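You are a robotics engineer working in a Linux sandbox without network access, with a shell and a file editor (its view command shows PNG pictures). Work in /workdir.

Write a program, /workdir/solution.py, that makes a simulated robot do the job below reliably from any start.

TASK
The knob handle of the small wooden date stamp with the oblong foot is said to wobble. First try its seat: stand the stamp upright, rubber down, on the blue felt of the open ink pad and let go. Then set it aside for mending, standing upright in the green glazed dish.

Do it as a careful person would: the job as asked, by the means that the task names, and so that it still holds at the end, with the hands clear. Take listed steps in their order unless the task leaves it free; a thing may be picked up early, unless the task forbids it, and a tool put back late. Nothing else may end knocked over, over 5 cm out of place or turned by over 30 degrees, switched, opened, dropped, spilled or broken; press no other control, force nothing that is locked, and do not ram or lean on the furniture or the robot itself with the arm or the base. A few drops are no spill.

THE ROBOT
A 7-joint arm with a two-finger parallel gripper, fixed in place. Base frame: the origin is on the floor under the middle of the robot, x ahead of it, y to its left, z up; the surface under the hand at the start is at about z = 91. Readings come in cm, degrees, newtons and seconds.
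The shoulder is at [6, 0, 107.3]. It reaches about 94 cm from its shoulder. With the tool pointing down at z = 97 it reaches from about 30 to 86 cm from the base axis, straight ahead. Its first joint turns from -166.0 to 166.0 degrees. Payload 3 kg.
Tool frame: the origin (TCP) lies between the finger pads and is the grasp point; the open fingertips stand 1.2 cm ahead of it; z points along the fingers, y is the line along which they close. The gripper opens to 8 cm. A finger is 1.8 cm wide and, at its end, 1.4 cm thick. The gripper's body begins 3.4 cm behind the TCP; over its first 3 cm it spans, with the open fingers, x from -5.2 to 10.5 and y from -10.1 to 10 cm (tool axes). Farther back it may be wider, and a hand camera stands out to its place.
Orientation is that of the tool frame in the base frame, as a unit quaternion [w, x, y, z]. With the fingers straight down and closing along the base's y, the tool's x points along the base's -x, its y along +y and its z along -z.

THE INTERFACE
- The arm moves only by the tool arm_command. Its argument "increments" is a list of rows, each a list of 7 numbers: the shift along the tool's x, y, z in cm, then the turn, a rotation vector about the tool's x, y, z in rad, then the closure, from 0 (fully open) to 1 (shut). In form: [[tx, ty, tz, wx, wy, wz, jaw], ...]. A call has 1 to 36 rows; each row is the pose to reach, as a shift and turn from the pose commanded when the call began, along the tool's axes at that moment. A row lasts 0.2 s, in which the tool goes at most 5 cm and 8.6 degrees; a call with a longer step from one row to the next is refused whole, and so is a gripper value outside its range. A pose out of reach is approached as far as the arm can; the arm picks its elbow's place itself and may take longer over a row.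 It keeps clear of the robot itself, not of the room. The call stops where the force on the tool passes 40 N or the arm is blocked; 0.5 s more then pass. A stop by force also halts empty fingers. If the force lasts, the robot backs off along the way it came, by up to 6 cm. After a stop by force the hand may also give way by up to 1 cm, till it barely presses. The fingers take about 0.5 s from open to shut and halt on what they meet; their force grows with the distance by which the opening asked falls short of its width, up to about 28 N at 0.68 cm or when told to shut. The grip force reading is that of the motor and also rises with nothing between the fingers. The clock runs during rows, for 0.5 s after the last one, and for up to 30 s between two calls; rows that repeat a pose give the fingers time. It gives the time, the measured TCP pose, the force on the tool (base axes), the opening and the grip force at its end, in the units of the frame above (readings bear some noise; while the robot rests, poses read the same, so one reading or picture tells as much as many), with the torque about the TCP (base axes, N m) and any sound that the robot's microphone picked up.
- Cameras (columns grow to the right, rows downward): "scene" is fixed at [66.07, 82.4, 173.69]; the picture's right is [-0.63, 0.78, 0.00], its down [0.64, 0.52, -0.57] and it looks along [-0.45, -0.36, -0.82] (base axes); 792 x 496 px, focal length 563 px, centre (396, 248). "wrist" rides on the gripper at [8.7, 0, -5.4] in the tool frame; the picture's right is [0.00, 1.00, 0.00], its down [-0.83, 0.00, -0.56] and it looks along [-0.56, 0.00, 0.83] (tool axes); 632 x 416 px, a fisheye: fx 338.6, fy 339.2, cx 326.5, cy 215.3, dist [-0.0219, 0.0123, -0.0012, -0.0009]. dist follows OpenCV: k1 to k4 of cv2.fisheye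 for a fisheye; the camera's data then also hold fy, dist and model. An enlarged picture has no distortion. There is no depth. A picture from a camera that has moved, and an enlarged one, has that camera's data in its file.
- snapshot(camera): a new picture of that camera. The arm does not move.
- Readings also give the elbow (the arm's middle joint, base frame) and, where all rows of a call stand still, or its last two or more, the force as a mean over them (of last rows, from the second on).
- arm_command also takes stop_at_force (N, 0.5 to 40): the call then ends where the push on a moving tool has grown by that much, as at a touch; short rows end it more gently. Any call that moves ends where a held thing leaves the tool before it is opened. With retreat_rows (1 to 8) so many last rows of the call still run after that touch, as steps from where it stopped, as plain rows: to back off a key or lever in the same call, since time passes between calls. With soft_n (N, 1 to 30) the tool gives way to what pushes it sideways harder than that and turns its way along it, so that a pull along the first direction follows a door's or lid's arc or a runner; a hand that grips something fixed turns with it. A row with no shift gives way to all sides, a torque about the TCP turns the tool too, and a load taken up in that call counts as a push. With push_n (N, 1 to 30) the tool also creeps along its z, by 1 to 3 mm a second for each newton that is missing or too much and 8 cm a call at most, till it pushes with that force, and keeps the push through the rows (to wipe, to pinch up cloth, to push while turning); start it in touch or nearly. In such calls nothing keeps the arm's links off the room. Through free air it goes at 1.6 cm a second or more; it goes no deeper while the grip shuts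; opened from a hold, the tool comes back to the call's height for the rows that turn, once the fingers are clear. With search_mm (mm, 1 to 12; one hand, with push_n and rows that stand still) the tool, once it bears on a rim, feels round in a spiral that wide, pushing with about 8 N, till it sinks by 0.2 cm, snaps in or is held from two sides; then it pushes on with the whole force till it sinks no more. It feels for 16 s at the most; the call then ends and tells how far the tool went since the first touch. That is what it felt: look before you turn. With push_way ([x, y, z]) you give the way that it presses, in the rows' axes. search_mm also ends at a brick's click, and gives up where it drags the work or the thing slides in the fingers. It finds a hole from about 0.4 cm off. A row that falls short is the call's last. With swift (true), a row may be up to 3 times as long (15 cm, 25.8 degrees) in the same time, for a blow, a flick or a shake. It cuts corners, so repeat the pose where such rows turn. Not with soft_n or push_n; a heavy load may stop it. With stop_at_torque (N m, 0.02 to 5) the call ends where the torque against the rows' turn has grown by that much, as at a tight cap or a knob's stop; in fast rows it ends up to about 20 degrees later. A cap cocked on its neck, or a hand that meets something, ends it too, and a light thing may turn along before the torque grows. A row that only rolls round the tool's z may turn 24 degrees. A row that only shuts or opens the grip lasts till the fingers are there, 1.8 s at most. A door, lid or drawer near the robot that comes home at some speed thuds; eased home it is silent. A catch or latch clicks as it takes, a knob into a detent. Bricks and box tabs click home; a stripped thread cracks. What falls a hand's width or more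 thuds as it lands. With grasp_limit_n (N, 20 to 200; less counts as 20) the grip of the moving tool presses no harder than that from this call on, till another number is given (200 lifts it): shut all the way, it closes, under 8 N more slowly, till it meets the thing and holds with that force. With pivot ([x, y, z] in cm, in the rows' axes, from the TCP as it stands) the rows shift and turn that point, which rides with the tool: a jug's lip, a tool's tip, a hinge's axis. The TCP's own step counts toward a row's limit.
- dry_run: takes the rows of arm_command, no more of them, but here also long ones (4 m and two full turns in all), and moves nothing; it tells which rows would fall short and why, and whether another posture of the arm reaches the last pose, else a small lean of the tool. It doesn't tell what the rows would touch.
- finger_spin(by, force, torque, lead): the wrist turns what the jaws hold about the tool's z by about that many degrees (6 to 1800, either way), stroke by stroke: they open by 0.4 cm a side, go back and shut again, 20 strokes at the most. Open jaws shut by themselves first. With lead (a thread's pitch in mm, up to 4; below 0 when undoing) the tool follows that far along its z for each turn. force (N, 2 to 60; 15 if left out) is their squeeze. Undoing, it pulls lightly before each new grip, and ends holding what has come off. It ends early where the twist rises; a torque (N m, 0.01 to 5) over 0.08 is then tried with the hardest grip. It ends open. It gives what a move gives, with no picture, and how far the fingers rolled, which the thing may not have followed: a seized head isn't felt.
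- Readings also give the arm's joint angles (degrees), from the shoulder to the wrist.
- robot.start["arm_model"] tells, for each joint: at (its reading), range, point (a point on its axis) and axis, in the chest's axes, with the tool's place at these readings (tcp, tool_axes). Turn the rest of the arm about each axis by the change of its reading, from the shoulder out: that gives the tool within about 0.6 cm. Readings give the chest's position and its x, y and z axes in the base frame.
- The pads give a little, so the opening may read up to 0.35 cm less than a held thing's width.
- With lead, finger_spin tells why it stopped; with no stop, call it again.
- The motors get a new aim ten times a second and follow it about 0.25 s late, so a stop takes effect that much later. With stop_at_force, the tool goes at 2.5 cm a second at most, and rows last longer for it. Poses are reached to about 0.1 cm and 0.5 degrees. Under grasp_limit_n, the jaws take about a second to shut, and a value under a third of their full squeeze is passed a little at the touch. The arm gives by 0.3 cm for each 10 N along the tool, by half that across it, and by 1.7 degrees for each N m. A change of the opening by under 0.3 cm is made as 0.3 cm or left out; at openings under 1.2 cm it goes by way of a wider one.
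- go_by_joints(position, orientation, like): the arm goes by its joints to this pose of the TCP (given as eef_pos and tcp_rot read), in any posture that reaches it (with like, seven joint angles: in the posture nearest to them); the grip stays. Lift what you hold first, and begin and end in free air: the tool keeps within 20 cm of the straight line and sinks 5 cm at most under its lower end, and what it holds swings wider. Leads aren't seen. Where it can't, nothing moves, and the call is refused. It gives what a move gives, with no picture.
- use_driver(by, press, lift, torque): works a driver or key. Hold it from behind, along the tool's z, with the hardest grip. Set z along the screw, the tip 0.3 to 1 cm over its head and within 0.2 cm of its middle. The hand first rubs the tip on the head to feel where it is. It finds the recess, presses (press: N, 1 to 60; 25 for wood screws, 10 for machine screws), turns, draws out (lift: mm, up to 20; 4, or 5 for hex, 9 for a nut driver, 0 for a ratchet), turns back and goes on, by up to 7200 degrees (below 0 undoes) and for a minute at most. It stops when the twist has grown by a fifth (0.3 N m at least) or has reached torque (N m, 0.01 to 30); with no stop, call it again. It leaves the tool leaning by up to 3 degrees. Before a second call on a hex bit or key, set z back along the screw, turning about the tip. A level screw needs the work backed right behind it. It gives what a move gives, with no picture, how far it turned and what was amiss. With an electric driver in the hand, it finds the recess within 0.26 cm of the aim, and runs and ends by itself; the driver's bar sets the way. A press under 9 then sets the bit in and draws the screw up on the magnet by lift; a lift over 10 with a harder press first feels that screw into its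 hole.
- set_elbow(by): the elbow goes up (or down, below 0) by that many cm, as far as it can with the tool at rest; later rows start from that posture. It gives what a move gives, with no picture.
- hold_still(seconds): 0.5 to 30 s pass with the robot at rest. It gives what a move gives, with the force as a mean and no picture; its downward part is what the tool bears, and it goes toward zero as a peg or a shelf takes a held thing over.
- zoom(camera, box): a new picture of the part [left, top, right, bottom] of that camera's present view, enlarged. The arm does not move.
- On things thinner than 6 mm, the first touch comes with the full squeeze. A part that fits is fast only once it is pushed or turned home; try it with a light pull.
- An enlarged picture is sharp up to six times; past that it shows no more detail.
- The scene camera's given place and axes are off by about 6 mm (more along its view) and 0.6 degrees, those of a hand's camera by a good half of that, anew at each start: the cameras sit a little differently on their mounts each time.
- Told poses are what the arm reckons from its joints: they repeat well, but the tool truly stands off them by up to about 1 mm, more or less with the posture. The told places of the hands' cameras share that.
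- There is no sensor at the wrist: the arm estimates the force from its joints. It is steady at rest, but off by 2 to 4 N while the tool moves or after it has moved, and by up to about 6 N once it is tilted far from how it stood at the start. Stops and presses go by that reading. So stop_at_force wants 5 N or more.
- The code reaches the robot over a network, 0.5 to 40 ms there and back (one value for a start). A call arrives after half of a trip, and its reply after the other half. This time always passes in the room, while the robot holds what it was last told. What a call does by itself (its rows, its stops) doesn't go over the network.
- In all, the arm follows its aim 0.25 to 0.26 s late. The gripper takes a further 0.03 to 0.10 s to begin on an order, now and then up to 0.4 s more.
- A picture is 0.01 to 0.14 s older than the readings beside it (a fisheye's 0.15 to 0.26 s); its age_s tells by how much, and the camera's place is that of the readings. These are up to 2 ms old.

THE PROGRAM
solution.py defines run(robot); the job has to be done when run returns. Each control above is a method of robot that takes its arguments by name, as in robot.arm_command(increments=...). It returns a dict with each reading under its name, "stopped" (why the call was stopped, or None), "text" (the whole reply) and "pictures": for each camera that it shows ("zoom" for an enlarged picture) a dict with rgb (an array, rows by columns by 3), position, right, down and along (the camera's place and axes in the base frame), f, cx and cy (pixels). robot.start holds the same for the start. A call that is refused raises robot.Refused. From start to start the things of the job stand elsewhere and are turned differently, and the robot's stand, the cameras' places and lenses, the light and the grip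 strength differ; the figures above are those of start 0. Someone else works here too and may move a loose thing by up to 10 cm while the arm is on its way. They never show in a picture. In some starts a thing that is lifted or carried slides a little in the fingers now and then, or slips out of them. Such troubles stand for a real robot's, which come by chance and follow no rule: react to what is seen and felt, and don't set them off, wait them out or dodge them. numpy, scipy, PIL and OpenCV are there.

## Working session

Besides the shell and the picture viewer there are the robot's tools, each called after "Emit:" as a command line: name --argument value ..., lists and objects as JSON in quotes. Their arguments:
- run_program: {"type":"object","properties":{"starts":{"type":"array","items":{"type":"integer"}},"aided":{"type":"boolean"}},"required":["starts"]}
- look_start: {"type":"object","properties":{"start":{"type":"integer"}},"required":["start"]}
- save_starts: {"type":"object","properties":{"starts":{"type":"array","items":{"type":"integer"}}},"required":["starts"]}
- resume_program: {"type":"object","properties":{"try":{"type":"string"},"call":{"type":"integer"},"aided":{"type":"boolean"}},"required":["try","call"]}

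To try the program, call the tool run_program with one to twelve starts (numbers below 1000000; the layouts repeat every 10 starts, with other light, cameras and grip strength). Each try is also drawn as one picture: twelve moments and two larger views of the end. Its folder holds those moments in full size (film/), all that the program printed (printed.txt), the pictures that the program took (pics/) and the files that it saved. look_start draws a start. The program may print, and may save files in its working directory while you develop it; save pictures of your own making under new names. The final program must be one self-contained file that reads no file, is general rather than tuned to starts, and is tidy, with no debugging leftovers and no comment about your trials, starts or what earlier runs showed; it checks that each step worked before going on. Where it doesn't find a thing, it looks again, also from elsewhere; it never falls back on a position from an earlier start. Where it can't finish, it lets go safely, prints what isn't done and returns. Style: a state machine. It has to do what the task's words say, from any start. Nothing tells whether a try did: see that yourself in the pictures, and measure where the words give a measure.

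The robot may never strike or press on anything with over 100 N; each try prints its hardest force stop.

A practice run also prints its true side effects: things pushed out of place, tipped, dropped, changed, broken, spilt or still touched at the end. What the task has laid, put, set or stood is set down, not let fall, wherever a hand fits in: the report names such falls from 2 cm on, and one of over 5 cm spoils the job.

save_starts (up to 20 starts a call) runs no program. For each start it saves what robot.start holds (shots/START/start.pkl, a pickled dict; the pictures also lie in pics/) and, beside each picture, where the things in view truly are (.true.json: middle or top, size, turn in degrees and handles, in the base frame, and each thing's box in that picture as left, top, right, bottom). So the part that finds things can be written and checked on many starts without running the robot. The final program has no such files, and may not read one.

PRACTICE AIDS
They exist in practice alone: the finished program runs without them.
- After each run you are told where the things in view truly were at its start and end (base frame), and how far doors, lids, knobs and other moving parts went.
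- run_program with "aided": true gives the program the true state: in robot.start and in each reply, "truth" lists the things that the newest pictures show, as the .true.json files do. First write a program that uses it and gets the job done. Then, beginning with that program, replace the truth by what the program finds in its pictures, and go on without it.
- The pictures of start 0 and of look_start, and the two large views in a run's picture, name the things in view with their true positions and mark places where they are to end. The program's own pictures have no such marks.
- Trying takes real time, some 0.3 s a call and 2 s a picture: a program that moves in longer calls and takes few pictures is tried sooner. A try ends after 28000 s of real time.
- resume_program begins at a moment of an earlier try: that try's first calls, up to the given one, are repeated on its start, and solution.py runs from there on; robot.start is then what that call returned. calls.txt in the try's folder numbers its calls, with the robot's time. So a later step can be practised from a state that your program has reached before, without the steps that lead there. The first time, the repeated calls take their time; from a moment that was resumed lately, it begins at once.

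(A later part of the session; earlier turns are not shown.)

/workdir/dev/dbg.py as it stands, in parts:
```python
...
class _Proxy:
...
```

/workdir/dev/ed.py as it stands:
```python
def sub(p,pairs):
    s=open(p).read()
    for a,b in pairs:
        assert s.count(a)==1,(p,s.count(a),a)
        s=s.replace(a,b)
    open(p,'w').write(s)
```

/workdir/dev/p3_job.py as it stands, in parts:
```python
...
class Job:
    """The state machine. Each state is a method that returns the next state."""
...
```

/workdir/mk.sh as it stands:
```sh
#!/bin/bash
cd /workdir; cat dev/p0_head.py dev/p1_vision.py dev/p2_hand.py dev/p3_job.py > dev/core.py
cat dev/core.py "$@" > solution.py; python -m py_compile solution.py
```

```bash
cd /workdir && cat dev/p3_job.py
```

```text
# ---------------------------------------------------------------- ways to hold and to place the stamp

STANDING = 8.0       # tilt up to which the stamp counts as upright
IN_DISH = 8.0        # distance from the dish's middle up to which a thing can only be inside it
FAIR_MATCH, GOOD_MATCH = 0.62, 0.78
LEANS = (0, 12, 20, 26, 31, 35, 39, 43, 48, 54, 60, 65)
KNOB_HOLD_COST = 60
# Which way is up in the stamp's frame as it is let go on the counter, each with a cost. Tipped a
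# little it rocks onto its rubber; laid flat it has to be taken once more.
UPS = [(UP, 0)] + [(turn(np.multiply(tip, side)) @ UP, cost) for side in (1, -1) for tip, cost in (
    ([13, 0, 0], 6), ([0, 14, 0], 4), ([0, 27, 0], 14), ([91, 0, 0], 100), ([0, 113, 0], 100))]


class Hold(NamedTuple):
    tool: Pose
    width: float
    gap: float
    cost: float

    def dearer(self, by):
        return self._replace(cost=self.cost + by)


def neck_hold(stamp, axes, short=0.0):
    """Between foot and knob, so that the upright stamp hangs by its knob; `short` draws the hand back."""
    overhang = -(finger_points(0) @ axes.T @ stamp.axes[:, 2]).min()
    tool = Pose(stamp.outer(UP * (FOOT_TOP + 0.35 + overhang)), axes)
    short = max(short, PALM + 0.35 - tool.inner(stamp.outer(STAMP_HULL))[:, 2].min())
    return Hold(Pose(tool.place - short * axes[:, 2], axes), 1.75, OPEN, 10 * short if short < 0.75 else np.inf)


def knob_hold(stamp, axes, short=0.0):
    """By the knob's widest part: it keeps the hand higher, but only friction holds the stamp."""
    return Hold(Pose(stamp.outer(KNOB) - short * axes[:, 2], axes), 2.7, OPEN, KNOB_HOLD_COST + 10 * short)


def standing_holds(stamp):
    return [hold(stamp, tool_axes(yaw, lean)).dearer(lean)
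            for hold, yaw, lean in product((neck_hold, knob_hold), range(0, 360, 10), LEANS)]


def foot_holds(stamp):
    """By the upper edge of a lying stamp's foot: across its sides, or between rubber and wood."""
    level = int(abs(stamp.axes[2, 1]) < abs(stamp.axes[2, 0]))
    upward = stamp.axes[:, 1 - level] * np.sign(stamp.axes[2, 1 - level])
    edge = stamp.outer(UP * (FOOT_TOP + RUBBER_TOP / 2) / 2) + upward * FOOT_HALF[1 - level]
    grips = [(edge, stamp.axes[:, level], 2 * FOOT_HALF[level], 10)]
    grips += [(edge + end * stamp.axes[:, 0], stamp.axes[:, 2], FOOT_TOP, 25)
              for end in ((0,) if level else (-2.3, 2.3))]
    holds = []
    for (place, across, width, cost), side, lean, cant, depth in product(
            grips, (1, -1), (-26, -12, 0, 12, 24, 36, 46), (0, -12, 12), (0.8, 0.3, -0.1)):
        down = unit(across * across[2] - UP)
        square = np.column_stack([np.cross(across * side, down), across * side, down])
        tool = Pose(place - upward * depth, square @ turn([cant, 0, 0]) @ turn([0, lean, 0]))
        holds.append(Hold(tool, width, min(OPEN, width + 2.8), cost + 0.3 * abs(lean) + 2 * abs(cant) - 5 * depth))
    return holds


def fallen_holds(stamp):
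    """By the handle, leaning along it so that the hand can tip the stamp up; or by the foot."""
    along = heading(stamp.axes[:, 2])
    yaws = range(0, 360, 30) if stamp.tilt < 35 else along + np.array([0, 180, 15, -15, 165, 195])
    holds = foot_holds(stamp) if stamp.tilt > 50 else []
    for hold, yaw, lean, short in product(
            (neck_hold, knob_hold), yaws, (-30, -24, -15, 0, 15, 30, 38, 43), (0, 0.25, 0.5)):
        askew = abs(wrap(yaw - along, 180)) if stamp.tilt >= 35 else 0
        holds.append(hold(stamp, tool_axes(yaw, lean), short)._replace(gap=5.5).dearer(0.1 * abs(lean) + askew))
    return [hold for hold in holds if hold.tool.inner(stamp.outer(STAMP_HULL))[:, 2].min() > PALM + 0.3]


def holds_of(stamp):
    return standing_holds(stamp) if stamp.tilt < STANDING else fallen_holds(stamp)


def pinches(stamp):
    """Holds that will do for dragging the stamp: also with the hand turned aside, canted or less open."""
    holds = []
    for hold, (skew, cant) in product(holds_of(stamp), ((0, 0), (-20, 0), (20, 0), (0, -12), (0, 12))):
        if hold.width < 4 or not (skew or cant):
            tool = Pose(hold.tool.place, spin(skew) @ hold.tool.axes @ turn([cant, 0, 0]))
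            holds.append(Hold(tool, hold.width, min(hold.gap, 4.6 + 3.4 * (hold.width > 2.8)),
                              hold.cost + abs(skew) + 2 * abs(cant)))
    return holds


def resting(axes, spot):
    """The stamp, turned like `axes`, touching the counter with its middle over `spot`."""
    place = np.array([*(spot - axes @ MIDDLE)[:2], COUNTER - (STAMP_HULL @ axes[2]).min()])
    return Pose(place, axes)


# ---------------------------------------------------------------- the job

class State(Enum):
    SURVEY = auto()
    INSPECT = auto()
    PICK = auto()
    PULL_OUT = auto()
    CARRY = auto()
    SET_DOWN = auto()
    SLIPPED = auto()
    DONE = auto()
    GIVE_UP = auto()


class Job:
    """The state machine. Each state is a method that returns the next state."""

    FINDERS = {"felt": find_felt, "dish": find_dish}

    def __init__(self, robot):
        self.robot, self.hand = robot, Hand(robot)
        self.lens = self.hand.pose.inverse().then(View(robot.start["pictures"]["wrist"]).told)
        self.mount = None                          # the hand camera's correction, once measured
        self.places = {"felt": None, "dish": None}
        self.lid = np.zeros(3)                     # the direction from the felt to the pad's lid, once seen
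        self.from_afar = {"felt": [], "dish": []}  # where the scene camera has seen them
        self.near_views = {}                       # the hand camera's views that gave their places
        self.others = []                           # wooden things other than the stamp
        self.reels = []                            # those of them that were told by their shape
        self.leads, self.rejected = [], []         # where the stamp may be, and where it was not
        self.lookouts = self.round_of_lookouts()
        self.stamp = self.home = None
        self.held = None                           # the stamp in the tool frame
        self.held_axes = None                      # its axes as planned with; small slides leave them
        self.hold_point = KNOB                     # where the fingers are on the stamp
        self.failed_poses = []                     # where the tool lately failed to take or to place it
        self.detours = 0                           # times that it was moved on the counter for a better hold
        self.release_gap = OPEN
        self.goal = None                           # "felt", "dish" or "counter"
        self.put = None                            # the tool's pose for letting go
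        self.released_on = None
        self.seat_tried = False
        self.attempts = 0
        self.trouble = "too many attempts"

    def run(self):
        state = State.SURVEY
        for _ in range(150):
            if state in (State.DONE, State.GIVE_UP):
                break
            state = getattr(self, state.name.lower())()
        if state is State.DONE:
            print("Done: the stamp stood free on the felt and now stands in the dish.")
        else:
            self.give_up()

    # ---- looking

    def round_of_lookouts(self):
        return [self.hand.arm.shoulder * [1, 1, 0] + spin(bearing) @ [radius, 0, COUNTER]
                for radius, bearings in ((58, (50, 85, 15, -20)), (78, (0, 25, 50, 75, 100)))
                for bearing in bearings]

    def scene_view(self):
        """A picture from the fixed camera; shifts the felt and the dish if it shows them moved."""
        view = View(self.robot.snapshot(camera="scene")["pictures"]["scene"])
        for name, finder in self.FINDERS.items():
            found, known = finder(view), self.places[name]
            if found is None:
                continue
            if known is None or apart([known.place, *self.from_afar[name]], found.place).min() > 2:
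                self.places[name] = found
                self.near_views.pop(name, None)
            self.from_afar[name].append(found.place)
        return view

    def wrist_view(self):
        picture = self.robot.snapshot(camera="wrist")["pictures"]["wrist"]
        view = View(picture) if self.mount is None else View(picture, self.mount)
        view.hide(*self.hand.fingers())
        return view

    def measure(self, view, name):
        """Looks for the felt or the dish in a near view; a partly hidden one only counts if it has moved."""
        found, known = self.FINDERS[name](view), self.places[name]
        if found is None or apart(found.place, view.camera.place) > 1.2 * (view.camera.place[2] - found.place[2]):
            return False
        if (name not in self.near_views or view.shows(level_grid(found.place, 5, 1, found.place[2])).mean() > 0.9
                or apart(found.place, known.place) > 1 or abs(wrap(found.yaw - known.yaw, 180)) > 6):
            self.places[name], self.near_views[name] = found, view
        lid = find_lid(view, found) if name == "felt" else None
        self.lid = self.lid if lid is None else lid
        return True

    def calibrate(self, views, place):
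        """Measures the hand camera's mount from two views of a place, and corrects what was seen so far."""
        self.mount = find_mount(views[0], views[-1], place)
        if self.mount:
            for view in views + list(self.near_views.values()):
                view.camera = view.told.then(self.mount)
            for name, view in list(self.near_views.items()):
                self.measure(view, name)

    def off_rim(self, eye, place):
        """How far outside the dish's rim the line of sight to a place passes."""
        return apart(meet_level(eye, unit(place - eye), DISH_RIM), self.places["dish"].place) - DISH_RADIUS

    def patch(self, view, place):
        """The cut of a view around a thing; of one that is not in the dish, the dish may hide a part."""
        if 0 < self.off_rim(view.camera.place, place) < 8:
            rim = [spin(yaw) @ [DISH_RADIUS + 0.2, 0, DISH_RIM - DISH_FLOOR] for yaw in range(0, 360, 10)]
            view.hide(self.places["dish"].place + rim)
        return Patch(view, place)

    def look_at(self, place, distance, unlike=()):
        """Aims the hand camera at a place, from another side than the views `unlike`; None if it can't."""
        sight = Pose(self.lens.outer(unit(np.array([0, -0.09, 1])) * distance), np.eye(3))
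        poses, costs, dish = [], [], self.places["dish"]
        for yaw, lean in product(range(0, 360, 15), (-20, 0, 15, 30, 45, 60)):
            pose = Pose(place, tool_axes(yaw, lean)).then(sight.inverse()).at_least(HIGH)
            side = unit(pose.outer(self.lens.place) - place)
            likeness = max([side @ unit(view.camera.place - place) for view in unlike] + [0])
            parallax = np.degrees(np.arccos(min(likeness, 1)))
            slant = np.degrees(np.arccos(side[2]))
            poses.append(pose)
            costs.append(0.5 * abs(lean) + 0.05 * abs(self.hand.roll_at(pose) - self.hand.roll)
                         + 2 * max(0, slant - 35) + 4 * max(0, 38 - parallax))
            if dish and apart(place, dish.place) > IN_DISH:
                costs[-1] += 12 * max(0, 4 - self.off_rim(pose.outer(self.lens.place), place))
        costs += self.hand.strain(poses, self.ground, OPEN)
        for i in np.argsort(costs)[:4]:
            if np.isfinite(costs[i]) and self.hand.travel(poses[i]):
                self.hand.wait(0.5)
                return self.wrist_view()
        return None

    def wooden_things(self, view, around, extent):
        """The middles of the wooden things that a view shows within the arm's reach."""
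        return [blob for blob in find_wood(view, around, extent)
                if 25 < apart(blob, self.hand.arm.shoulder) < 98 and -50 < self.hand.bearing(blob) < 125]

    def hide_reel(self, view):
        view.hide(*[reel + REEL_RINGS * [1.12, 1.12, 1.04] for reel in self.reels])
        return view

    def candidates(self, view, around, extent):
        """The wooden things in a near view but for the reel, which is measured and hidden."""
        reels = [find_reel(view, blob) for blob in find_wood(view, around, extent)]
        self.reels = [reel for reel in reels if reel is not None] or self.reels
        return find_wood(self.hide_reel(view), around, extent)

    def note_leads(self, view, around, extent):
        """Lists the wooden things in a view, the likeliest to be the stamp first."""
        known = [self.stamp] if self.stamp else [pose for pose in self.places.values() if pose]
        expected = np.mean([pose.place for pose in known or [self.hand.pose]], 0)
        blobs = self.wooden_things(view, around, extent)
        self.others = [other for other in self.others if view.fisheye and apart(other, around) > extent] + blobs
        ranked = [(search_stamp([Patch(view, blob)], blob, keep=1)[1] - 0.003 * apart(blob, expected), blob)
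                  for blob in blobs if not any(apart(blob, place) < 4 for place in self.rejected)]
        self.leads += [blob for _, blob in sorted(ranked, key=lambda pair: -pair[0])[:3]]

    def stamp_unmoved(self):
        """Whether a new picture still shows the stamp where it was measured."""
        patch = self.patch(self.hide_reel(self.wrist_view()), self.stamp.outer(MIDDLE))
        seen = fit_stamp([patch], self.stamp, ON_A_LEVEL, 0.6)[0]
        return patch.match(seen) > 0.5 and apart(seen.outer(KNOB), self.stamp.outer(KNOB)) < 0.7

    def measure_held(self, view):
        """Follows the stamp as it slides in the fingers, and hides it in the view."""
        expected = self.hand.pose.then(self.held)
        patch = Patch(view, expected.outer(MIDDLE))

        def unlikeliness(pose):
            change = [pose.outer(self.hold_point) - expected.outer(self.hold_point),
                      twist_of(pose.axes @ expected.axes.T)]
            return 0.01 * np.linalg.norm(change @ self.hand.pose.axes / [[0.3, 0.15, 0.2], [3, 8, 5]])

        def fit(twist):
            axes = turn(twist) @ expected.axes
            start = Pose(expected.outer(self.hold_point) - axes @ self.hold_point, axes)
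            return fit_stamp([patch], start, 0.4 * ANY_WAY, 0.6, self.hold_point, unlikeliness)

        fits = [fit(np.zeros(3))]
        if patch.match(fits[0][0]) < 0.75:
            fits += [fit(axis * angle) for axis in (self.hand.pose.axes[:, 1], expected.axes[:, 2])
                     for angle in (-40, -20, 20, 40)]
        seen = max(fits, key=lambda pair: pair[1])[0]
        if patch.match(seen) > 0.45:
            self.held = self.hand.pose.inverse().then(seen)
        if angle_between(self.held.axes, self.held_axes) > 11:
            self.held_axes = self.held.axes
        view.hide(self.hand.pose.then(self.held).outer(STAMP_OUTLINE))

    # ---- planning

    def ground(self, points):
        """The height of what stands on the counter under the points."""
        height = np.full(points.shape[:-1], COUNTER)
< truncated lines 293-353 >
...oll, gap, margin, favoured=None):
        """The cheapest tool pose that brings a stamp held so to one of the targets, and its cost."""
        if not targets:
            return None, np.inf
        poses = [pose.then(held.inverse()) for pose, _ in targets]
        costs = self.visit_strain(poses, gap, margin) + [
            cost + 0.04 * abs(self.hand.roll_at(pose) - roll) - 8 * bool(favoured and pose.near(favoured, 2, 4))
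            for pose, (_, cost) in zip(poses, targets)]
        return poses[costs.argmin()], costs.min()

    def hold_costs(self, holds):
        costs = np.array([hold.cost + 0.02 * abs(self.hand.roll_at(hold.tool) - self.hand.roll) for hold in holds])
        for gap in {hold.gap for hold in holds}:
            group = [i for i, hold in enumerate(holds) if hold.gap == gap]
            costs[group] += self.visit_strain([holds[i].tool for i in group], gap)
        return costs

    def best_hold(self):
        """The hold that is easiest both here and at the goal, or None."""
        holds, targets = holds_of(self.stamp), self.targets(self.stamp)
        if not holds or not targets:
            return None
        costs = self.hold_costs(holds)
        best, least, cheapest = None, np.inf, min(cost for _, cost in targets)
        for i in np.argsort(costs):
            if costs[i] + cheapest + 3 >= least:
                break
            hold = holds[i]
            held = hold.tool.inverse().then(self.stamp)
            total = costs[i] + self.best_put(held, targets, self.hand.roll_at(hold.tool), hold.gap, 0.0)[1]
            if total < least:
                best, least = hold, total
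        return best

    def best_drag(self):
        """A pinch and a short shift that bring the stamp into the open, or None."""
        spot, hull = self.free_spots()[0][0], self.stamp.outer(STAMP_HULL)

        def awkwardness(shift):
            way = hull + np.linspace(0, 1, 7)[:, None, None] * shift
            return 0.2 * np.count_nonzero(self.ground(way) > way[..., 2] + 0.3) + apart(self.stamp.place + shift, spot)

        shifts = sorted((spin(yaw) @ [7.0, 0, 0.3] for yaw in range(0, 360, 15)), key=awkwardness)[:4]
        holds = pinches(self.stamp)
        costs = self.hold_costs(holds)
        for shift, i in product(shifts, np.argsort(costs)[:12]):
            way = [Pose(holds[i].tool.place + share * shift, holds[i].tool.axes) for share in (0.3, 0.6, 1)]
            if np.isfinite(costs[i] + self.hand.strain(way, self.ground, holds[i].gap).sum()):
                return holds[i], shift
        return None

    def carry_height(self):
        """The tool's height at which the held stamp just clears what stands on the way to its goal."""
        if self.goal == "counter":
            return HIGH
        way = np.linspace(self.hand.pose.place, self.places[self.goal].place, 20)
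        top = DISH_RIM if apart(way, self.places["dish"].place).min() < 21 else CLUTTER_TOP
        return top + 1.8 + self.held.inverse().place[2]

    def under_rim(self):
        """Whether the stamp lies beside the dish and partly under its wall, so that it can't go straight up."""
        dish = self.places["dish"].place
        return (apart(self.stamp.outer(MIDDLE), dish) > IN_DISH
                and apart(self.stamp.outer(STAMP_HULL), dish).min() < DISH_RADIUS + 0.6)

    def stands_on(self, name):
        """Whether the stamp stands upright, its whole foot on the felt or on the dish's floor."""
        support = self.places[name]
        foot = support.inner(self.stamp.outer(STAMP_HULL[-4:]))
        inside = np.abs(foot[:, :2]) < FELT_HALF + 0.15 if name == "felt" else np.hypot(*foot.T[:2]) < 5.5
        return self.stamp.tilt < STANDING and inside.all() and abs(foot[:, 2].mean()) < 0.8

    # ---- the states

    def survey(self):
        """Finds the felt, the dish and what may be the stamp; looks from elsewhere for what is missing."""
        self.hand.rise()
        self.hand.set_gap(OPEN)
        scene = self.scene_view()
        if not self.leads:
            self.note_leads(scene, self.hand.arm.shoulder, 100)
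        for name in ("dish", "felt"):
            if self.places[name] and name not in self.near_views:
                view = self.look_at(self.places[name].place, 32)
                if view and not self.measure(view, name):
                    self.places[name] = None
        if self.leads and all(self.places.values()):
            return State.INSPECT
        if not self.lookouts:
            self.trouble = "not found: " + ", ".join(
                [name for name, pose in self.places.items() if pose is None] + ["stamp"] * (not self.leads))
            return State.GIVE_UP
        lookout = self.lookouts.pop(0)
        if len(self.lookouts) % 4 == 0:
            self.rejected = []
        view = self.look_at(lookout, 38)
        if view:
            for name in self.FINDERS:
                self.measure(view, name)
            if not self.leads:
                self.note_leads(view, lookout, 24)
        return State.SURVEY

    def inspect(self):
        """Measures the likeliest lead from several sides and checks where the stamp was last let go."""
        self.hand.rise()
        self.hand.set_gap(OPEN)
        lead, stamp = self.leads.pop(0), None
        sights = self.first_sight(lead)
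        while sights and len(sights) < 4 and self.add_sight(sights):
            patches = [self.patch(view, blob) for view, blob in sights]
            stamp, match = search_stamp(patches, self.crossing(sights), keep=2 + len(sights))
            if match < FAIR_MATCH - 0.2 or match > GOOD_MATCH and (stamp.tilt < STANDING or len(sights) > 2):
                break
        if stamp is None or match < FAIR_MATCH:
            self.rejected.append(sights[0][1] if sights else lead)
            return State.INSPECT if self.leads else State.SURVEY
        if stamp.tilt < STANDING:
            stamp = Pose(stamp.outer(KNOB) - KNOB, spin(stamp.yaw))
        self.stamp, self.leads, self.rejected = stamp, [], []
        self.home = stamp.place if self.home is None else self.home
        self.lookouts = self.round_of_lookouts()
        for view, _ in sights:
            view.hide(stamp.outer(STAMP_OUTLINE))
            for name in self.FINDERS:
                self.measure(view, name)
        self.others = [other for other in self.others if apart(other, lead) > 14 and apart(other, stamp.place) > 14]
        self.others += find_wood(sights[-1][0], stamp.place, 15)

        released_on, self.released_on = self.released_on, None
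        if released_on in self.FINDERS and self.stands_on(released_on):
            if released_on == "dish":
                return State.DONE
            self.seat_tried = True
        return State.PICK

    def first_sight(self, place):
        """A near view of the wooden thing nearest to a place, with the thing's middle; in a list, empty if none."""
        for _ in range(3):
            view = self.look_at(place, 22)
            blobs = [blob for blob in (self.candidates(view, place, 16) if view else [])
                     if not any(apart(blob, other) < 3 for other in self.rejected)]
            if not blobs:
                break
            aim, place = place, min(blobs, key=lambda blob: apart(blob, place))
            if apart(aim, place) < 5:
                return [(view, place)]
        return []

    def add_sight(self, sights):
        """Adds a view of the same thing from a new side; tells whether it showed there."""
        place = sights[0][1]
        view = self.look_at(place, 28 if len(sights) == 1 else 24, [view for view, _ in sights])
        blobs = self.candidates(view, place, 14) if view else []
        misses = [np.linalg.norm((self.crossing(sights + [(view, blob)]) - place - UP) * [1, 1, 0.7]) for blob in blobs]
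        if not blobs or min(misses) > 3.5:
            return False
        sights.append((view, blobs[np.argmin(misses)]))
        if self.mount is None:
            self.calibrate([view for view, _ in sights], place)
        return True

    @staticmethod
    def crossing(sights):
        """The point nearest to the lines of sight."""
        rays = [unit(blob - view.camera.place) for view, blob in sights]
        across = [np.eye(3) - np.outer(ray, ray) for ray in rays] + [0.02 * np.eye(3)]
        through = [blob for _, blob in sights] + [sights[0][1]]
        return np.linalg.solve(sum(across), sum(a @ point for a, point in zip(across, through)))

    def look_again(self, place):
        self.leads = [np.array([*place[:2], COUNTER + MIDDLE[2]])]
        return State.INSPECT

    def grip(self, hold):
        """Comes down around the stamp and closes on it, if it still lies as measured; tells whether it is held."""
        hand = self.hand
        hand.set_gap(hold.gap)
        around_it = (hand.travel(hold.tool.at_least(HIGH)) and self.stamp_unmoved()
                     and hand.follow([hold.tool.raised(5.5)], step=2.0)
                     and hand.follow([hold.tool], 0.5, stop_at_force=8) and self.stamp_unmoved())
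        if around_it:
            hand.set_gap(0)
            if abs(hand.gap - hold.width) < 0.9:
                return True
        self.failed_poses.append(hold.tool)
        hand.set_gap(hold.gap)
        return False

    def pick(self):
        """Takes the stamp in a way that suits its next place, and lifts it."""
        hand = self.hand
        self.others += [blob for blob in self.wooden_things(self.scene_view(), hand.arm.shoulder, 100)
                        if apart(blob, self.stamp.place) > 10 and all(apart(blob, other) > 2 for other in self.others)]
        self.goal = "counter" if self.stamp.tilt >= STANDING else "dish" if self.seat_tried else "felt"
        if self.goal != "counter" and self.goal not in self.near_views:
            self.look_again(self.stamp.outer(MIDDLE))
            return State.SURVEY
        if self.under_rim():
            return State.PULL_OUT
        hold = self.best_hold()
        if hold is None and self.goal != "counter" and self.detours < 3:
            self.goal, self.detours = "counter", self.detours + 1
            hold = self.best_hold()
        if hold is None:
            return State.PULL_OUT
        if not self.grip(hold):
            return self.look_again(self.stamp.outer(MIDDLE))
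        self.held, self.release_gap = hand.pose.inverse().then(self.stamp), hold.gap
        self.held_axes = self.held.axes
        self.hold_point = self.stamp.inner(hand.pose.place)
        self.put, self.attempts = None, 0
        hand.rise(self.carry_height())
        return State.CARRY

    def pull_out(self):
        """Drags a stamp that lies under the dish's rim, or where it can't be taken well, into the open."""
        hand = self.hand
        in_dish = apart(self.stamp.outer(MIDDLE), self.places["dish"].place) < IN_DISH
        drag = None if in_dish or self.detours >= 6 else self.best_drag()
        if drag is None:
            self.trouble = "the arm finds no way to take the stamp there"
            return State.GIVE_UP
        hold, shift = drag
        self.detours += 1
        if not self.grip(hold):
            return self.look_again(self.stamp.outer(MIDDLE))
        hand.follow([Pose(hand.pose.place + shift, hand.pose.axes)], step=0.5, stop_at_force=10)
        hand.follow([hand.pose.raised(-shift[2])], step=0.12, stop_at_force=5)
        hand.let_go(hold.gap)
        return self.look_again(self.stamp.outer(MIDDLE) + shift)

    def carry(self):
        """Looks at the goal and the held stamp, then moves a stage nearer: over the goal, then just above it."""
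        hand = self.hand
        if not hand.laden:
            return State.SLIPPED
        view = self.hide_reel(self.wrist_view())
        self.measure_held(view)
        over_goal = self.put is not None and apart(hand.pose.place, self.put.place) < 1
        lowered = over_goal and hand.pose.place[2] < self.put.place[2] + 2.5
        goal_seen = self.goal == "counter" or self.measure(view, self.goal) or lowered
        if not goal_seen:
            self.scene_view()
            view = self.look_at(self.places[self.goal].place, 32) if over_goal else None
            if view:
                self.measure(view, self.goal)
            if not hand.laden:
                return State.SLIPPED
        self.attempts += 1
        held = Pose(self.held.place, self.held_axes)
        targets = self.targets(hand.pose.then(held)) if self.attempts <= 12 else []
        put, cost = self.best_put(held, targets, hand.roll, self.release_gap, -0.4, self.put)
        if cost == np.inf:
            if self.goal == "counter":
                self.lay_down_here()
                return self.look_again(hand.pose.place)
            self.near_views.pop(self.goal, None)
            self.goal, self.put, self.attempts = "counter", None, 0
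            return State.CARRY
        self.put = put
        if not goal_seen or apart(hand.pose.place, put.place) > 2 or angle_between(put.axes, hand.pose.axes) > 18:
            height = self.carry_height()
            hand.travel(put.at_least(height), height)
        elif not lowered:
            hand.follow([put.at_least(hand.pose.place[2]), put.raised(2.0)], step=1.5)
        else:
            return State.SET_DOWN
        return State.CARRY

    def set_down(self):
        """Lowers the stamp until its support is felt, lets go and draws the hand back."""
        hand = self.hand
        touched = (hand.follow([self.put.raised(2.0), self.put.raised(1.1)], 0.5, stop_at_force=7)
                   and hand.lower_to_touch(self.put))
        if not touched:
            if hand.laden:
                self.failed_poses.append(self.put)
                hand.rise()
            return State.CARRY
        self.stamp = hand.pose.then(self.held)
        hand.let_go(self.release_gap)
        self.released_on, self.failed_poses = self.goal, []
        return self.look_again(self.stamp.outer(MIDDLE))

    def lay_down_here(self):
        """Lowers the stamp onto whatever lies below and lets go."""
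        hand = self.hand
        hand.follow([hand.pose.raised(COUNTER + 1.0 - hand.pose.place[2])], step=0.4, stop_at_force=6)
        hand.let_go(self.release_gap)

    def slipped(self):
        """The fingers are empty: lets the stamp come to rest and looks for it below."""
        print("The stamp slipped out of the fingers; looking for it.")
        self.stamp, self.failed_poses = self.hand.pose.then(self.held), []
        self.hand.wait(2.0)
        return self.look_again(self.hand.pose.place)

    def give_up(self):
        """Sets a held stamp down on what lies below, clears the hand and tells what is left."""
        if self.hand.laden:
            self.lay_down_here()
        self.hand.rise()
        left = "standing the stamp in the dish"
        print(f"Not done: {left if self.seat_tried else 'trying the seat on the felt, and ' + left} ({self.trouble}).")


def run(robot):
    Job(robot).run()
```

```bash
cd /workdir && sed -n 288,356p dev/p3_job.py; cat dev/dbg.py; cat dev/x_lay.py; cat tr.sh; ls runs | tail -20; cat dev/mc.py | head -60
```

```text
    # ---- planning

    def ground(self, points):
        """The height of what stands on the counter under the points."""
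        height = np.full(points.shape[:-1], COUNTER)
        felt, dish = self.places["felt"], self.places["dish"]
        if felt:
            on_pad = felt.inner(points)[..., :2]
            lid_side = on_pad[..., 1] * np.sign(self.lid @ felt.axes[:, 1]) > -PAD_HALF[1] - 0.3
            height[lid_side & (np.abs(on_pad) < PAD_HALF * [1, 3] + 0.3).all(-1)] = PAD_TOP
        for other in self.others + self.reels:
            height[apart(points, other) < 2.6] = CLUTTER_TOP
        if dish:
            height = np.maximum(height, COUNTER + np.interp(apart(points, dish.place), *DISH_SECTION))
        return height

    def free_spots(self):
        """Clear places on the counter, between the pad, the dish and where the stamp first stood."""
        felt, dish = self.places["felt"].place, self.places["dish"].place
        spots = np.array([self.home + a * (felt - self.home) + b * (dish - self.home)
                          for a, b in product(np.arange(0, 0.8, 0.08), repeat=2) if a + b < 1])
        cost = (3 * np.maximum(0, 25 - apart(spots, dish)) + 3 * np.maximum(0, 18 - apart(spots, felt))
                + 0.4 * np.abs(apart(spots, self.hand.arm.shoulder) - EASY_RADIUS)
                + 0.2 * apart(spots, self.stamp.place))
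        for other in self.others + self.reels:
            cost += 6 * np.maximum(0, 11 - apart(spots, other))
        chosen = []
        for i in np.argsort(cost):
            if len(chosen) < 3 and all(apart(spots[i], spot) > 5 for spot, _ in chosen):
                chosen.append((spots[i], cost[i]))
        return chosen

    def targets(self, stamp):
        """The poses in which the stamp may be let go at the present goal, each with a cost."""
        if self.goal == "felt":
            felt = self.places["felt"]
            return [(Pose(felt.place, spin(felt.yaw + half + skew)), abs(skew))
                    for half in (0, 180) for skew in (0, -6, 6, -12, 12)]
        if self.goal == "dish":
            return [(Pose(self.places["dish"].place, spin(stamp.yaw + yaw)), 0) for yaw in range(0, 360, 10)]
        targets, flat, spots = [], [], self.free_spots()
        for up, cost in UPS:
            tip = Rotation.align_vectors(UP, stamp.axes @ up)[0]
            lying = up[2] < 0.5
            if np.degrees(tip.magnitude()) < (45 if lying else stamp.tilt + 1):
                (flat if lying else targets).extend(
                    (resting(spin(yaw) @ tip.as_matrix() @ stamp.axes, spot), cost + spot_cost)
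                    for yaw in range(0, 360, 20) for spot, spot_cost in spots)
        if flat:
            next_holds = [neck_hold(pose, tool_axes(heading(pose.axes[:, 2]) + 180, 40), 0.6).tool for pose, _ in flat]
            strains = self.hand.strain(next_holds, self.ground, 5.5)
            targets += [(pose, cost + 2 * strain) for (pose, cost), strain in zip(flat, strains) if strain < np.inf]
        return targets

    def visit_strain(self, poses, gap, margin=0.0):
        """The strain of coming down on each pose from above; poses that have failed count as harder."""
        strains = self.hand.strain(poses, self.ground, gap, margin)
        free = np.flatnonzero(np.isfinite(strains))
        if len(free):
            above = self.hand.strain([poses[i].at_least(HIGH) for i in free], self.ground, gap, margin)
            strains[free] = np.maximum(strains[free], above)
        for i, failed in product(free, self.failed_poses):
            strains[i] += 40 * poses[i].near(failed, 2, 25)
        return strains

    def best_put(self, held, targets, roll, gap, margin, favoured=None):
        """The cheapest tool pose that brings a stamp held so to one of the targets, and its cost."""
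        if not targets:
            return None, np.inf


# ======== dev only
import pickle as _pk, traceback as _tb, time as _tm
class _Proxy:
    def __init__(s, r):
        s._r=r; s.start=r.start; s.Refused=r.Refused; s.T={}; s.log=[]; s.job=None; s.f=open('trace.txt','w'); s.state=''; s.clock=0; s.upd(r.start)
    def upd(s,r):
        for t in r.get('truth',[]): s.T[t['name']+('T' if 'top' in t else '')]=t
        s.clock=r.get('clock',s.clock)
    def p(s,*a): print(*a,file=s.f,flush=True)
    def __getattr__(s,n):
        def call(**k):
            try: r=getattr(s._r,n)(**k)
            except s.Refused as e: s.p('   REFUSED',n,str(e)[:150]); raise
            s.upd(r); s.calls=s.__dict__.get('calls',0)+1
            if n=='snapshot':
                c=k['camera'];h=s.job.hand
                s.log.append(dict(tag=s.state,cam=c,pic=r['pictures'][c],truth=r.get('truth',[]),pose=tuple(h.pose),gap=h.gap,jaw=h.jaw,mount=s.job.mount and tuple(s.job.mount),held=s.job.held and tuple(s.job.held),stamp=s.job.stamp and tuple(s.job.stamp)))
            elif n=='dry_run':
                if 'would fall short' in r: s.p('   dry:',r['text'][:140])
            elif r.get('stopped') or 'out of reach' in r['text']: s.p('   stop:',(r['stopped'] or '')[:60],[l[:130] for l in r['text'].split('\n') if 'out of reach' in l],r['eef_pos'],r['ft_force'],'gap',r['finger_gap'])
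            return r
        return call
def run(robot):
    np.set_printoptions(precision=2,suppress=True,linewidth=200)
    P=_Proxy(robot); J=Job(P); P.job=J
    def wrapm(n):
        f=getattr(J,n)
        def g():
            P.state=n; t0=_tm.process_time(); r=f(); h=J.hand; t=P.T.get('date stamp'); o=''
            st=h.pose.then(J.held) if h.laden and J.held else J.stamp
            if t and st: o=f"err{st.outer(UP*3.5)-t['centre']} dyaw{wrap(st.yaw-t['yaw'],180):.0f} tilt{st.tilt:.0f}/{t['tilt']} true{t['centre']}"
            for k,kk in (('felt','ink padT'),('dish','quince bowlT')):
                if J.places[k] and kk in P.T and (n=='survey' or k==J.goal): o+=f" {k}{apart(J.places[k].place,P.T[kk]['top']):.1f}"
            P.p(f"{n}->{r.name if r else ''} c{P.calls} t{P.clock:.0f} cpu{_tm.process_time()-t0:.1f} pic{len(P.log)} {J.goal} {o} gap{h.gap} z{h.pose.place[2]:.1f} lean{yaw_and_tilt(h.pose.axes)[1][1]:.0f} q{np.round(h.joints).astype(int)}")
            return r
        setattr(J,n,g)
    for n in ('survey','inspect','pick','pull_out','carry','set_down','slipped','give_up'): wrapm(n)
    _ss=search_stamp
    def ss(patches,*a,**k):
        r=_ss(patches,*a,**k)
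        if len(patches)>1: P.p('   fit',r[0].place,f'n{len(patches)} tilt{r[0].tilt:.0f} match{r[1]:.2f}','mount',J.mount and np.r_[J.mount.place,twist_of(J.mount.axes)])
        return r
    globals()['search_stamp']=ss
    if '_pre' in globals(): _pre(J,P)
    try: J.run()
    except Exception: P.p(_tb.format_exc()); raise
    finally: _pk.dump(P.log,open('log.pkl','wb')); globals()['search_stamp']=_ss

def _pre(J,P):
    """dev: lay the stamp down first, using the truth for the setup only"""
    import random
    h=J.hand; rng=np.random.default_rng(int(abs(P.start['pictures']['wrist']['cx'])*1000)%100000)
    t=[t for t in P.start['truth'] if t['name']=='date stamp']
    if not t: return
    t=t[0]; st=Pose(np.array(t['centre'])-[0,0,3.5],spin(t['yaw']))
    P.state='pre'
    h.set_gap(0)
    d=spin(t['yaw']+rng.choice([90,-90,90,-90,0,180])+rng.uniform(-15,15))[:,0]
    A=tool_axes(h.bearing(st.place)+180+90)
    a=Pose(st.outer(UP*7.0)-d*4.5,A); h.travel(a.at_least(HIGH)); h.follow([a],1.0); h.follow([Pose(a.place+d*9,A)],0.6); h.rise(112); h.wait(2); h.set_gap(8)
    h.travel(Pose(np.array(P.start['eef_pos']),tool_axes(180)))
    P.snapshot(camera='scene'); P.p('PRE',P.T.get('date stamp'))
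#!/bin/bash
# compact trace
sed -E 's/ cpu[0-9.]+//; s/ mount .*//; s/stopped in row//; s/the force on the tool changed by as much a? ?\[\]/F/; s/ +/ /g; s/\[ /[/g' /workdir/runs/$1/trace.txt | cut -c1-${W:-175} | sed -n "${2:-1,200}p"
019_start58
020_start48
021_start0
022_start0
023_start48
025_start48
026_start48
026_start668
027_start48
027_start60
027_start61
027_start618
027_start62
027_start63
027_start64
027_start65
027_start658
027_start66
027_start668
027_start900079
import sys;sys.path.insert(0,'dev')
from off import *
LAY={0:((2.0,72.4),-171,(57.4,41.7),(33.7,47.2),(25,66.7)),1:((.2,69.4),3,(56.2,35.7),(34.2,32.8),(49.1,64.1)),2:((49.6,75.9),65,(73.8,53.2),(34.6,40.9),(57.8,62.4)),
3:((16,54.1),-101,(67.5,38.5),(37.7,29.5),(51.9,66)),4:((34.2,69.8),-125,(58,19.9),(45.8,42),None),5:((46,48.8),1,(66.2,-13),(51.6,8.7),(62.4,15)),6:((21.9,74.6),-15,(70.8,41.9),(40.6,43.6),(52.5,53.6)),
9:((16,83),91,(55.6,41),(18.7,39.1),(32,60.2)),7:((49.3,77.2),46,(69.9,53.4),(47.9,40.1),(59.5,73.7)),8:((12.5,89.4),173,(38.5,46.5),(15.1,63.6),(33.9,79.3))}
if __name__=='__main__':
  rng=np.random.default_rng(int(sys.argv[1]));t0=time.time();n=0;bad=0
  while time.time()-t0<float(sys.argv[2]):
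    k=rng.choice(list(LAY));J=job(k);lay(J,*LAY[k],lid=1)
    f,d=J.places['felt'].place,J.places['dish'].place
    a,b=(J.home,f) if rng.random()<.5 else (f,d)
    p=a+(b-a)*np.clip(rng.uniform(-.1,1.1),0,1)+spin(rng.uniform(0,360))@[rng.uniform(2,10),0,0]
    tip=[[91,0,0],[0,113,0],[0,0,0]][rng.choice(3,p=[.55,.3,.15])]
    st=resting(spin(rng.uniform(0,360))@turn(tip),p);where='counter'
    if apart(p,d)<9: st=resting(st.axes,d+(p-d)*.25).raised(.7);where='dish'
    else:
        pts=st.outer(STAMP_HULL);g=J.ground(pts)
        if (g>COUNTER+.01).all() and g.max()<93: st=st.raised(1.45);where='pad'
        elif (pts[:,2]<g-.05).any(): continue
    J.stamp=st;J.goal='counter' if st.tilt>8 else 'dish' if a is f else 'felt'
    t=time.time();h=J.best_hold();n+=1
    if h is None and J.goal!='counter': J.goal='counter';h=J.best_hold();where+='*'
    if h is None or len(sys.argv)>3 or '*' in where: print(k,where,f"tilt{st.tilt:.0f} r{apart(p,J.hand.arm.shoulder):.0f} dishd{apart(p,d):.0f} head{wrap(heading(st.axes[:,2])-J.hand.bearing(p)):.0f}",desc(J,h),f"{time.time()-t:.0f}s")
    bad+=h is None
  print(n,bad)
```

```bash
cd /workdir && ./tr.sh 027_start668 1,40; sed -n 55,80p runs/027_start668/calls.txt | cut -c1-150; echo; ./tr.sh 018_start49 1,25;  sed -n 55,70p runs/018_start49/calls.txt | cut -c1-150
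```

```text
 REFUSED go_by_joints it found no way there; nothing moved
 dry: would fall short: row 2, 3, 4, 5 (row 2: the arm would meet the robot's body; short by 7.2 cm and 2.0 degrees; another posture of the arm re
survey->INSPECT c12 t21 pic3 None felt0.4 dish0.4 gap8.0 z115.4 lean30 q[84 39 6 60 -12 52 -163]
 fit [14.9 63.52 91.11] n2 tilt0 match0.88
inspect->PICK c19 t29 pic5 None err[-0.21 -0.07 0.11] dyaw-1 tilt0/0 true[15.1, 63.6, 94.5] gap8.0 z112.8 lean0 q[78 14 0 92 0 74 -87]
pick->CARRY c28 t43 pic8 felt err[-0.14 -0.06 0.06] dyaw-1 tilt0/1 true[15.1, 63.6, 99.4] felt0.2 gap2.06 z99.6 lean39 q[81 12 -2 124 -62 13 -103]
carry->CARRY c32 t46 pic10 felt err[-0.07 -0.09 0.01] dyaw-1 tilt0/1 true[12.3, 89.5, 99.5] felt0.2 gap2.06 z99.7 lean39 q[74 60 23 53 -34 32 -161]
carry->CARRY c34 t47 pic11 felt err[-0.1 -0.04 0.03] dyaw-1 tilt2/1 true[12.3, 89.6, 97.9] felt0.2 gap2.06 z98.1 lean39 q[74 62 23 52 -34 31 -160]
carry->SET_DOWN c35 t47 pic12 felt err[-0.11 -0.04 0.03] dyaw-1 tilt2/1 true[12.3, 89.6, 97.9] felt0.2 gap2.06 z98.1 lean39 q[74 62 23 52 -34 31 -160]
 stop: 15: F [12.39, 89.55, 95.89] [-0.6, 3.5, 0.1] gap 1.9
set_down->INSPECT c41 t56 pic12 felt err[-0.03 -0.04 -0.15] dyaw0 tilt2/0 true[12.4, 89.6, 95.9] felt0.1 gap8.0 z96.3 lean39 q[74 63 22 53 -35 29 -160]
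 fit [12.45 89.75 92.55] n2 tilt4 match0.82
inspect->PICK c52 t72 pic14 felt err[-0.2 -0.09 0.14] dyaw-0 tilt0/0 true[12.4, 89.6, 95.9] felt0.1 gap8.0 z110.1 lean-20 q[80 36 3 68 7 58 -26]
pick->CARRY c62 t88 pic17 dish err[-0.02 -0.13 0.23] dyaw1 tilt0/7 true[12.2, 89.7, 102.3] dish0.2 gap2.26 z102.8 lean35 q[84 60 6 44 -12 42 -168]
 stop: 14: the held thing left the tool; the command [] [28.66, 62.45, 102.9] [-0.7, 3.3, 0.7] gap 0.0
carry->CARRY c66 t92 pic19 dish err[-24.5 31.41 3.34] dyaw22 tilt0/90 true[36.7, 58.1, 92.7] dish0.2 gap0.0 z102.9 lean35 q[77 12 -9 123 -18 10 -155]
carry->SLIPPED c66 t92 pic19 dish err[-24.5 31.41 3.34] dyaw22 tilt0/90 true[36.7, 58.1, 92.7] dish0.2 gap0.0 z102.9 lean35 q[77 12 -9 123 -18 10 -155]
slipped->INSPECT c67 t94 pic19 dish err[-8.31 4.03 10.16] dyaw2 tilt1/91 true[36.9, 58.4, 92.5] dish0.2 gap0.0 z102.9 lean35 q[77 12 -9 123 -18 11 -155]
 fit [38.11 60.19 93.52] n2 tilt34 match0.48
 fit [38. 61.03 91.58] n3 tilt37 match0.53
 fit [38.34 61.43 92.4 ] n4 tilt91 match0.68
inspect->PICK c86 t119 pic24 dish err[-0.23 -0.05 -0.18] dyaw-0 tilt91/91 true[36.9, 58.4, 92.5] dish0.3 gap8.0 z109.4 lean-0 q[65 23 -1 83 0 74 109]
pick->GIVE_UP c87 t119 pic25 counter err[-0.23 -0.05 -0.18] dyaw-0 tilt91/91 true[36.9, 58.4, 92.5] gap8.0 z109.4 lean-0 q[65 23 -1 83 0 74 109]
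give_up-> c87 t119 pic25 counter err[-0.23 -0.05 -0.18] dyaw-0 tilt91/91 true[36.9, 58.4, 92.5] gap8.0 z109.4 lean-0 q[65 23 -1 83 0 74 109]
55 79.7 s go_by_joints
56 81.7 s arm_command
57 81.8 s snapshot
58 82.9 s arm_command
59 85.6 s arm_command
60 85.6 s snapshot
61 86.9 s arm_command
62 88.2 s arm_command
63 88.2 s snapshot
64 88.3 s snapshot
65 88.5 s dry_run
66 91.8 s arm_command
67 94.3 s hold_still
68 95.2 s arm_command
69 96.5 s arm_command
70 97.5 s arm_command
71 99.5 s go_by_joints
72 100.5 s hold_still
73 100.5 s snapshot
74 100.7 s dry_run
75 102.8 s arm_command
76 103.8 s hold_still
77 103.8 s snapshot
78 106.7 s go_by_joints
79 107.7 s hold_still
80 107.7 s snapshot

survey->INSPECT c9 t11 pic3 None felt0.3 dish0.2 gap7.99 z115.4 lean30 q[87 32 5 68 -27 60 -125]
 fit [18.87 39.09 91.13] n2 tilt0 match0.87
inspect->PICK c16 t20 pic5 None err[0.16 -0.02 0.13] dyaw-1 tilt0/0 true[18.7, 39.1, 94.5] gap7.99 z112.9 lean-0 q[66 -32 0 141 0 71 -54]
pick->CARRY c25 t32 pic8 felt err[0.15 0.04 0.15] dyaw-1 tilt0/0 true[18.7, 39.0, 99.4] felt0.2 gap2.13 z99.9 lean20 q[73 -21 4 155 -26 41 -94]
carry->CARRY c29 t37 pic10 felt err[0.01 0.07 0.11] dyaw-1 tilt0/0 true[16.1, 82.9, 99.3] felt0.2 gap2.13 z99.8 lean20 q[75 50 15 60 -18 51 -163]
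carry->CARRY c31 t38 pic11 felt err[0.08 -0.01 0.08] dyaw-0 tilt6/0 true[16.2, 83.3, 97.8] felt0.2 gap2.13 z98.2 lean20 q[75 52 15 59 -19 51 -163]
carry->SET_DOWN c32 t38 pic12 felt err[0.09 -0.03 0.08] dyaw-0 tilt8/0 true[16.2, 83.3, 97.8] felt0.2 gap2.13 z98.2 lean20 q[75 52 15 59 -19 51 -163]
 stop: 14: F [16.29, 83.48, 96.35] [1.5, 1.1, -0.2] gap 2.11
set_down->INSPECT c38 t47 pic12 felt err[0.04 -0.03 0.09] dyaw-0 tilt7/0 true[16.3, 83.4, 95.9] felt0.2 gap7.99 z96.7 lean20 q[75 54 15 59 -19 49 -163]
 fit [16.33 83.42 92.5 ] n2 tilt1 match0.85
inspect->PICK c48 t58 pic14 felt err[0.12 -0. 0.1 ] dyaw1 tilt0/0 true[16.3, 83.4, 95.9] felt0.2 gap7.99 z110.0 lean-20 q[70 39 4 62 16 71 -66]
pick->CARRY c58 t72 pic17 dish err[0.01 -0.05 0.05] dyaw1 tilt0/2 true[16.4, 83.4, 102.4] dish0.1 gap2.11 z102.8 lean20 q[82 49 3 56 -3 54 -176]
 stop: 8: the held thing left the tool; the commande [] [29.43, 69.37, 102.87] [0.6, 0.1, -1.6] gap 0.0
carry->CARRY c62 t75 pic19 dish err[-11.28 22.4 2.7 ] dyaw2 tilt0/110 true[27.7, 61.0, 93.3] dish0.1 gap0.0 z102.9 lean20 q[74 25 -3 97 -2 38 -171]
carry->SLIPPED c62 t75 pic19 dish err[-11.28 22.4 2.7 ] dyaw2 tilt0/110 true[27.7, 61.0, 93.3] dish0.1 gap0.0 z102.9 lean20 q[74 25 -3 97 -2 38 -171]
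slipped->INSPECT c63 t78 pic19 dish err[1.75 8.66 9.34] dyaw-14 tilt3/113 true[27.7, 60.7, 93.2] dish0.1 gap0.0 z102.9 lean20 q[74 25 -3 97 -2 38 -171]
 fit [27.18 60.21 94.31] n2 tilt88 match0.50
 fit [27.26 60.85 92.04] n3 tilt68 match0.43
 fit [27.16 60.77 92.28] n4 tilt68 match0.38
inspect->SURVEY c83 t104 pic24 dish err[1.75 8.66 9.34] dyaw-14 tilt3/113 true[27.7, 60.7, 93.2] dish0.1 gap7.97 z109.4 lean-0 q[70 18 2 92 -1 71 102]
survey->INSPECT c84 t104 pic25 dish err[1.75 8.66 9.34] dyaw-14 tilt3/113 true[27.7, 60.7, 93.2] felt0.2 dish0.1 gap7.97 z109.4 lean-0 q[70 18 2 92 -1 71 102]
inspect->SURVEY c88 t116 pic26 dish err[1.75 8.66 9.34] dyaw-14 tilt3/113 true[27.7, 60.7, 93.2] dish0.1 gap7.97 z105.1 lean45 q[111 47 12 67 -39 26 -140]
survey->SURVEY c93 t122 pic28 dish err[1.75 8.66 9.34] dyaw-14 tilt3/113 true[27.7, 60.7, 93.2] felt0.2 dish0.4 gap7.97 z118.8 lean-0 q[47 23 0 70 0 88 -163]
survey->INSPECT c94 t122 pic29 dish err[1.75 8.66 9.34] dyaw-14 tilt3/113 true[27.7, 60.7, 93.2] felt0.2 dish0.4 gap7.97 z118.8 lean-0 q[47 23 0 70 0 88 -163]
 fit [27.17 60.66 93.62] n2 tilt84 match0.49
55 69.8 s arm_command
56 69.9 s snapshot
57 71.2 s arm_command
58 72.5 s arm_command
59 72.5 s snapshot
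60 72.6 s snapshot
61 72.8 s dry_run
62 75.0 s arm_command
63 77.5 s hold_still
64 78.4 s arm_command
65 79.7 s arm_command
66 81.5 s arm_command
67 83.7 s go_by_joints
68 84.7 s arm_command
69 85.7 s hold_still
70 85.7 s snapshot
```

Emit:
resume_program --try "027_start668" --call 68 --aided true

```text
start 668: the program crashed; ended at 95 s after 0 calls; force stops 0; side effects: date stamp tipped; picture: runs/028_start668/film.png
truly, at the start (base frame, cm): date stamp middle [15.1, 63.6, 94.5], turned -29.0 degrees; ink pad top [12.5, 89.4, 92.4], turned 173.0 degrees; quince bowl top [38.5, 46.5, 91.7], turned 66.0 degrees
truly, at the end (base frame, cm): date stamp middle [23.9, 57.3, 91.6], turned 75.0 degrees; ink pad top [12.4, 89.4, 92.4], turned 173.0 degrees; quince bowl top [38.5, 46.5, 91.7], turned 66.0 degrees; wick reel middle [33.9, 79.3, 92.5], turned -45.0 degrees; green glazed dish middle [38.5, 46.5, 94.1], turned 66.0 degrees; ink pad middle [12.0, 85.8, 91.8], turned 173.0 degrees
Traceback (most recent call last):
  File "solution.py", line 1412, in run
    P=_Proxy(robot); J=Job(P); P.job=J
                       ~~~^^^
  File "solution.py", line 840, in __init__
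    self.lens = self.hand.pose.inverse().then(View(robot.start["pictures"]["wrist"]).told)
                                                   ~~~~~~~~~~~~~~~~~~~~~~~^^^^^^^^^
KeyError: 'wrist'
```

Emit:
resume_program --try "018_start49" --call 64 --aided true

```text
start 49: the program crashed; ended at 78 s after 0 calls; force stops 0; side effects: date stamp tipped; picture: runs/029_start49/film.png
truly, at the start (base frame, cm): date stamp middle [18.7, 39.1, 94.5], turned -153.0 degrees; ink pad top [16.1, 82.9, 92.4], turned 91.0 degrees; quince bowl top [55.6, 40.9, 91.7], turned -25.0 degrees; green glazed dish middle [55.6, 40.9, 94.1], turned -25.0 degrees
truly, at the end (base frame, cm): date stamp middle [27.7, 60.7, 93.2], turned 91.0 degrees; ink pad top [16.1, 83.0, 92.4], turned 91.0 degrees; quince bowl top [55.6, 40.9, 91.7], turned -25.0 degrees; wick reel middle [32.0, 60.2, 92.5], turned -45.0 degrees; ink pad middle [12.5, 82.9, 91.8], turned 91.0 degrees; green glazed dish middle [55.6, 40.9, 94.1], turned -25.0 degrees
Traceback (most recent call last):
  File "solution.py", line 1412, in run
    P=_Proxy(robot); J=Job(P); P.job=J
                       ~~~^^^
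  File "solution.py", line 840, in __init__
    self.lens = self.hand.pose.inverse().then(View(robot.start["pictures"]["wrist"]).told)
                                                   ~~~~~~~~~~~~~~~~~~~~~~~^^^^^^^^^
KeyError: 'wrist'
```

```bash
cd /workdir && python - <<'E'
import sys;sys.path.insert(0,'dev')
from ed import sub
sub('dev/dbg.py',[("    P=_Proxy(robot); J=Job(P); P.job=J","    P=_Proxy(robot)\n    if 'wrist' not in P.start.get('pictures',{}): P.start={**P.start,'pictures':robot.snapshot(camera='wrist')['pictures']}\n    J=Job(P); P.job=J")])
E
./mk.sh dev/dbg.py
```

```text
(no output)
```

Emit:
resume_program --try "018_start49" --call 64 --aided true

```text
start 49: the program ran to its end; ended at 645 s after 402 calls; force stops 0; side effects: none; picture: runs/030_start49/film.png
truly, at the start (base frame, cm): date stamp middle [18.7, 39.1, 94.5], turned -153.0 degrees; ink pad top [16.1, 82.9, 92.4], turned 91.0 degrees; quince bowl top [55.6, 40.9, 91.7], turned -25.0 degrees; green glazed dish middle [55.6, 40.9, 94.1], turned -25.0 degrees
truly, at the end (base frame, cm): date stamp middle [55.1, 40.9, 95.2], turned -131.0 degrees; ink pad top [16.1, 83.0, 92.4], turned 91.0 degrees; quince bowl top [55.6, 40.9, 91.7], turned -25.0 degrees; green glazed dish middle [55.6, 40.9, 94.1], turned -25.0 degrees; wick reel middle [32.9, 58.3, 92.5], turned -56.0 degrees
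The stamp slipped out of the fingers; looking for it.
The stamp slipped out of the fingers; looking for it.
The stamp slipped out of the fingers; looking for it.
The stamp slipped out of the fingers; looking for it.
The stamp slipped out of the fingers; looking for it.
The stamp slipped out of the fingers; looking for it.
The stamp slipped out of the fingers; looking for it.
Done: the stamp stood free on the felt and now stands in the dish.
```

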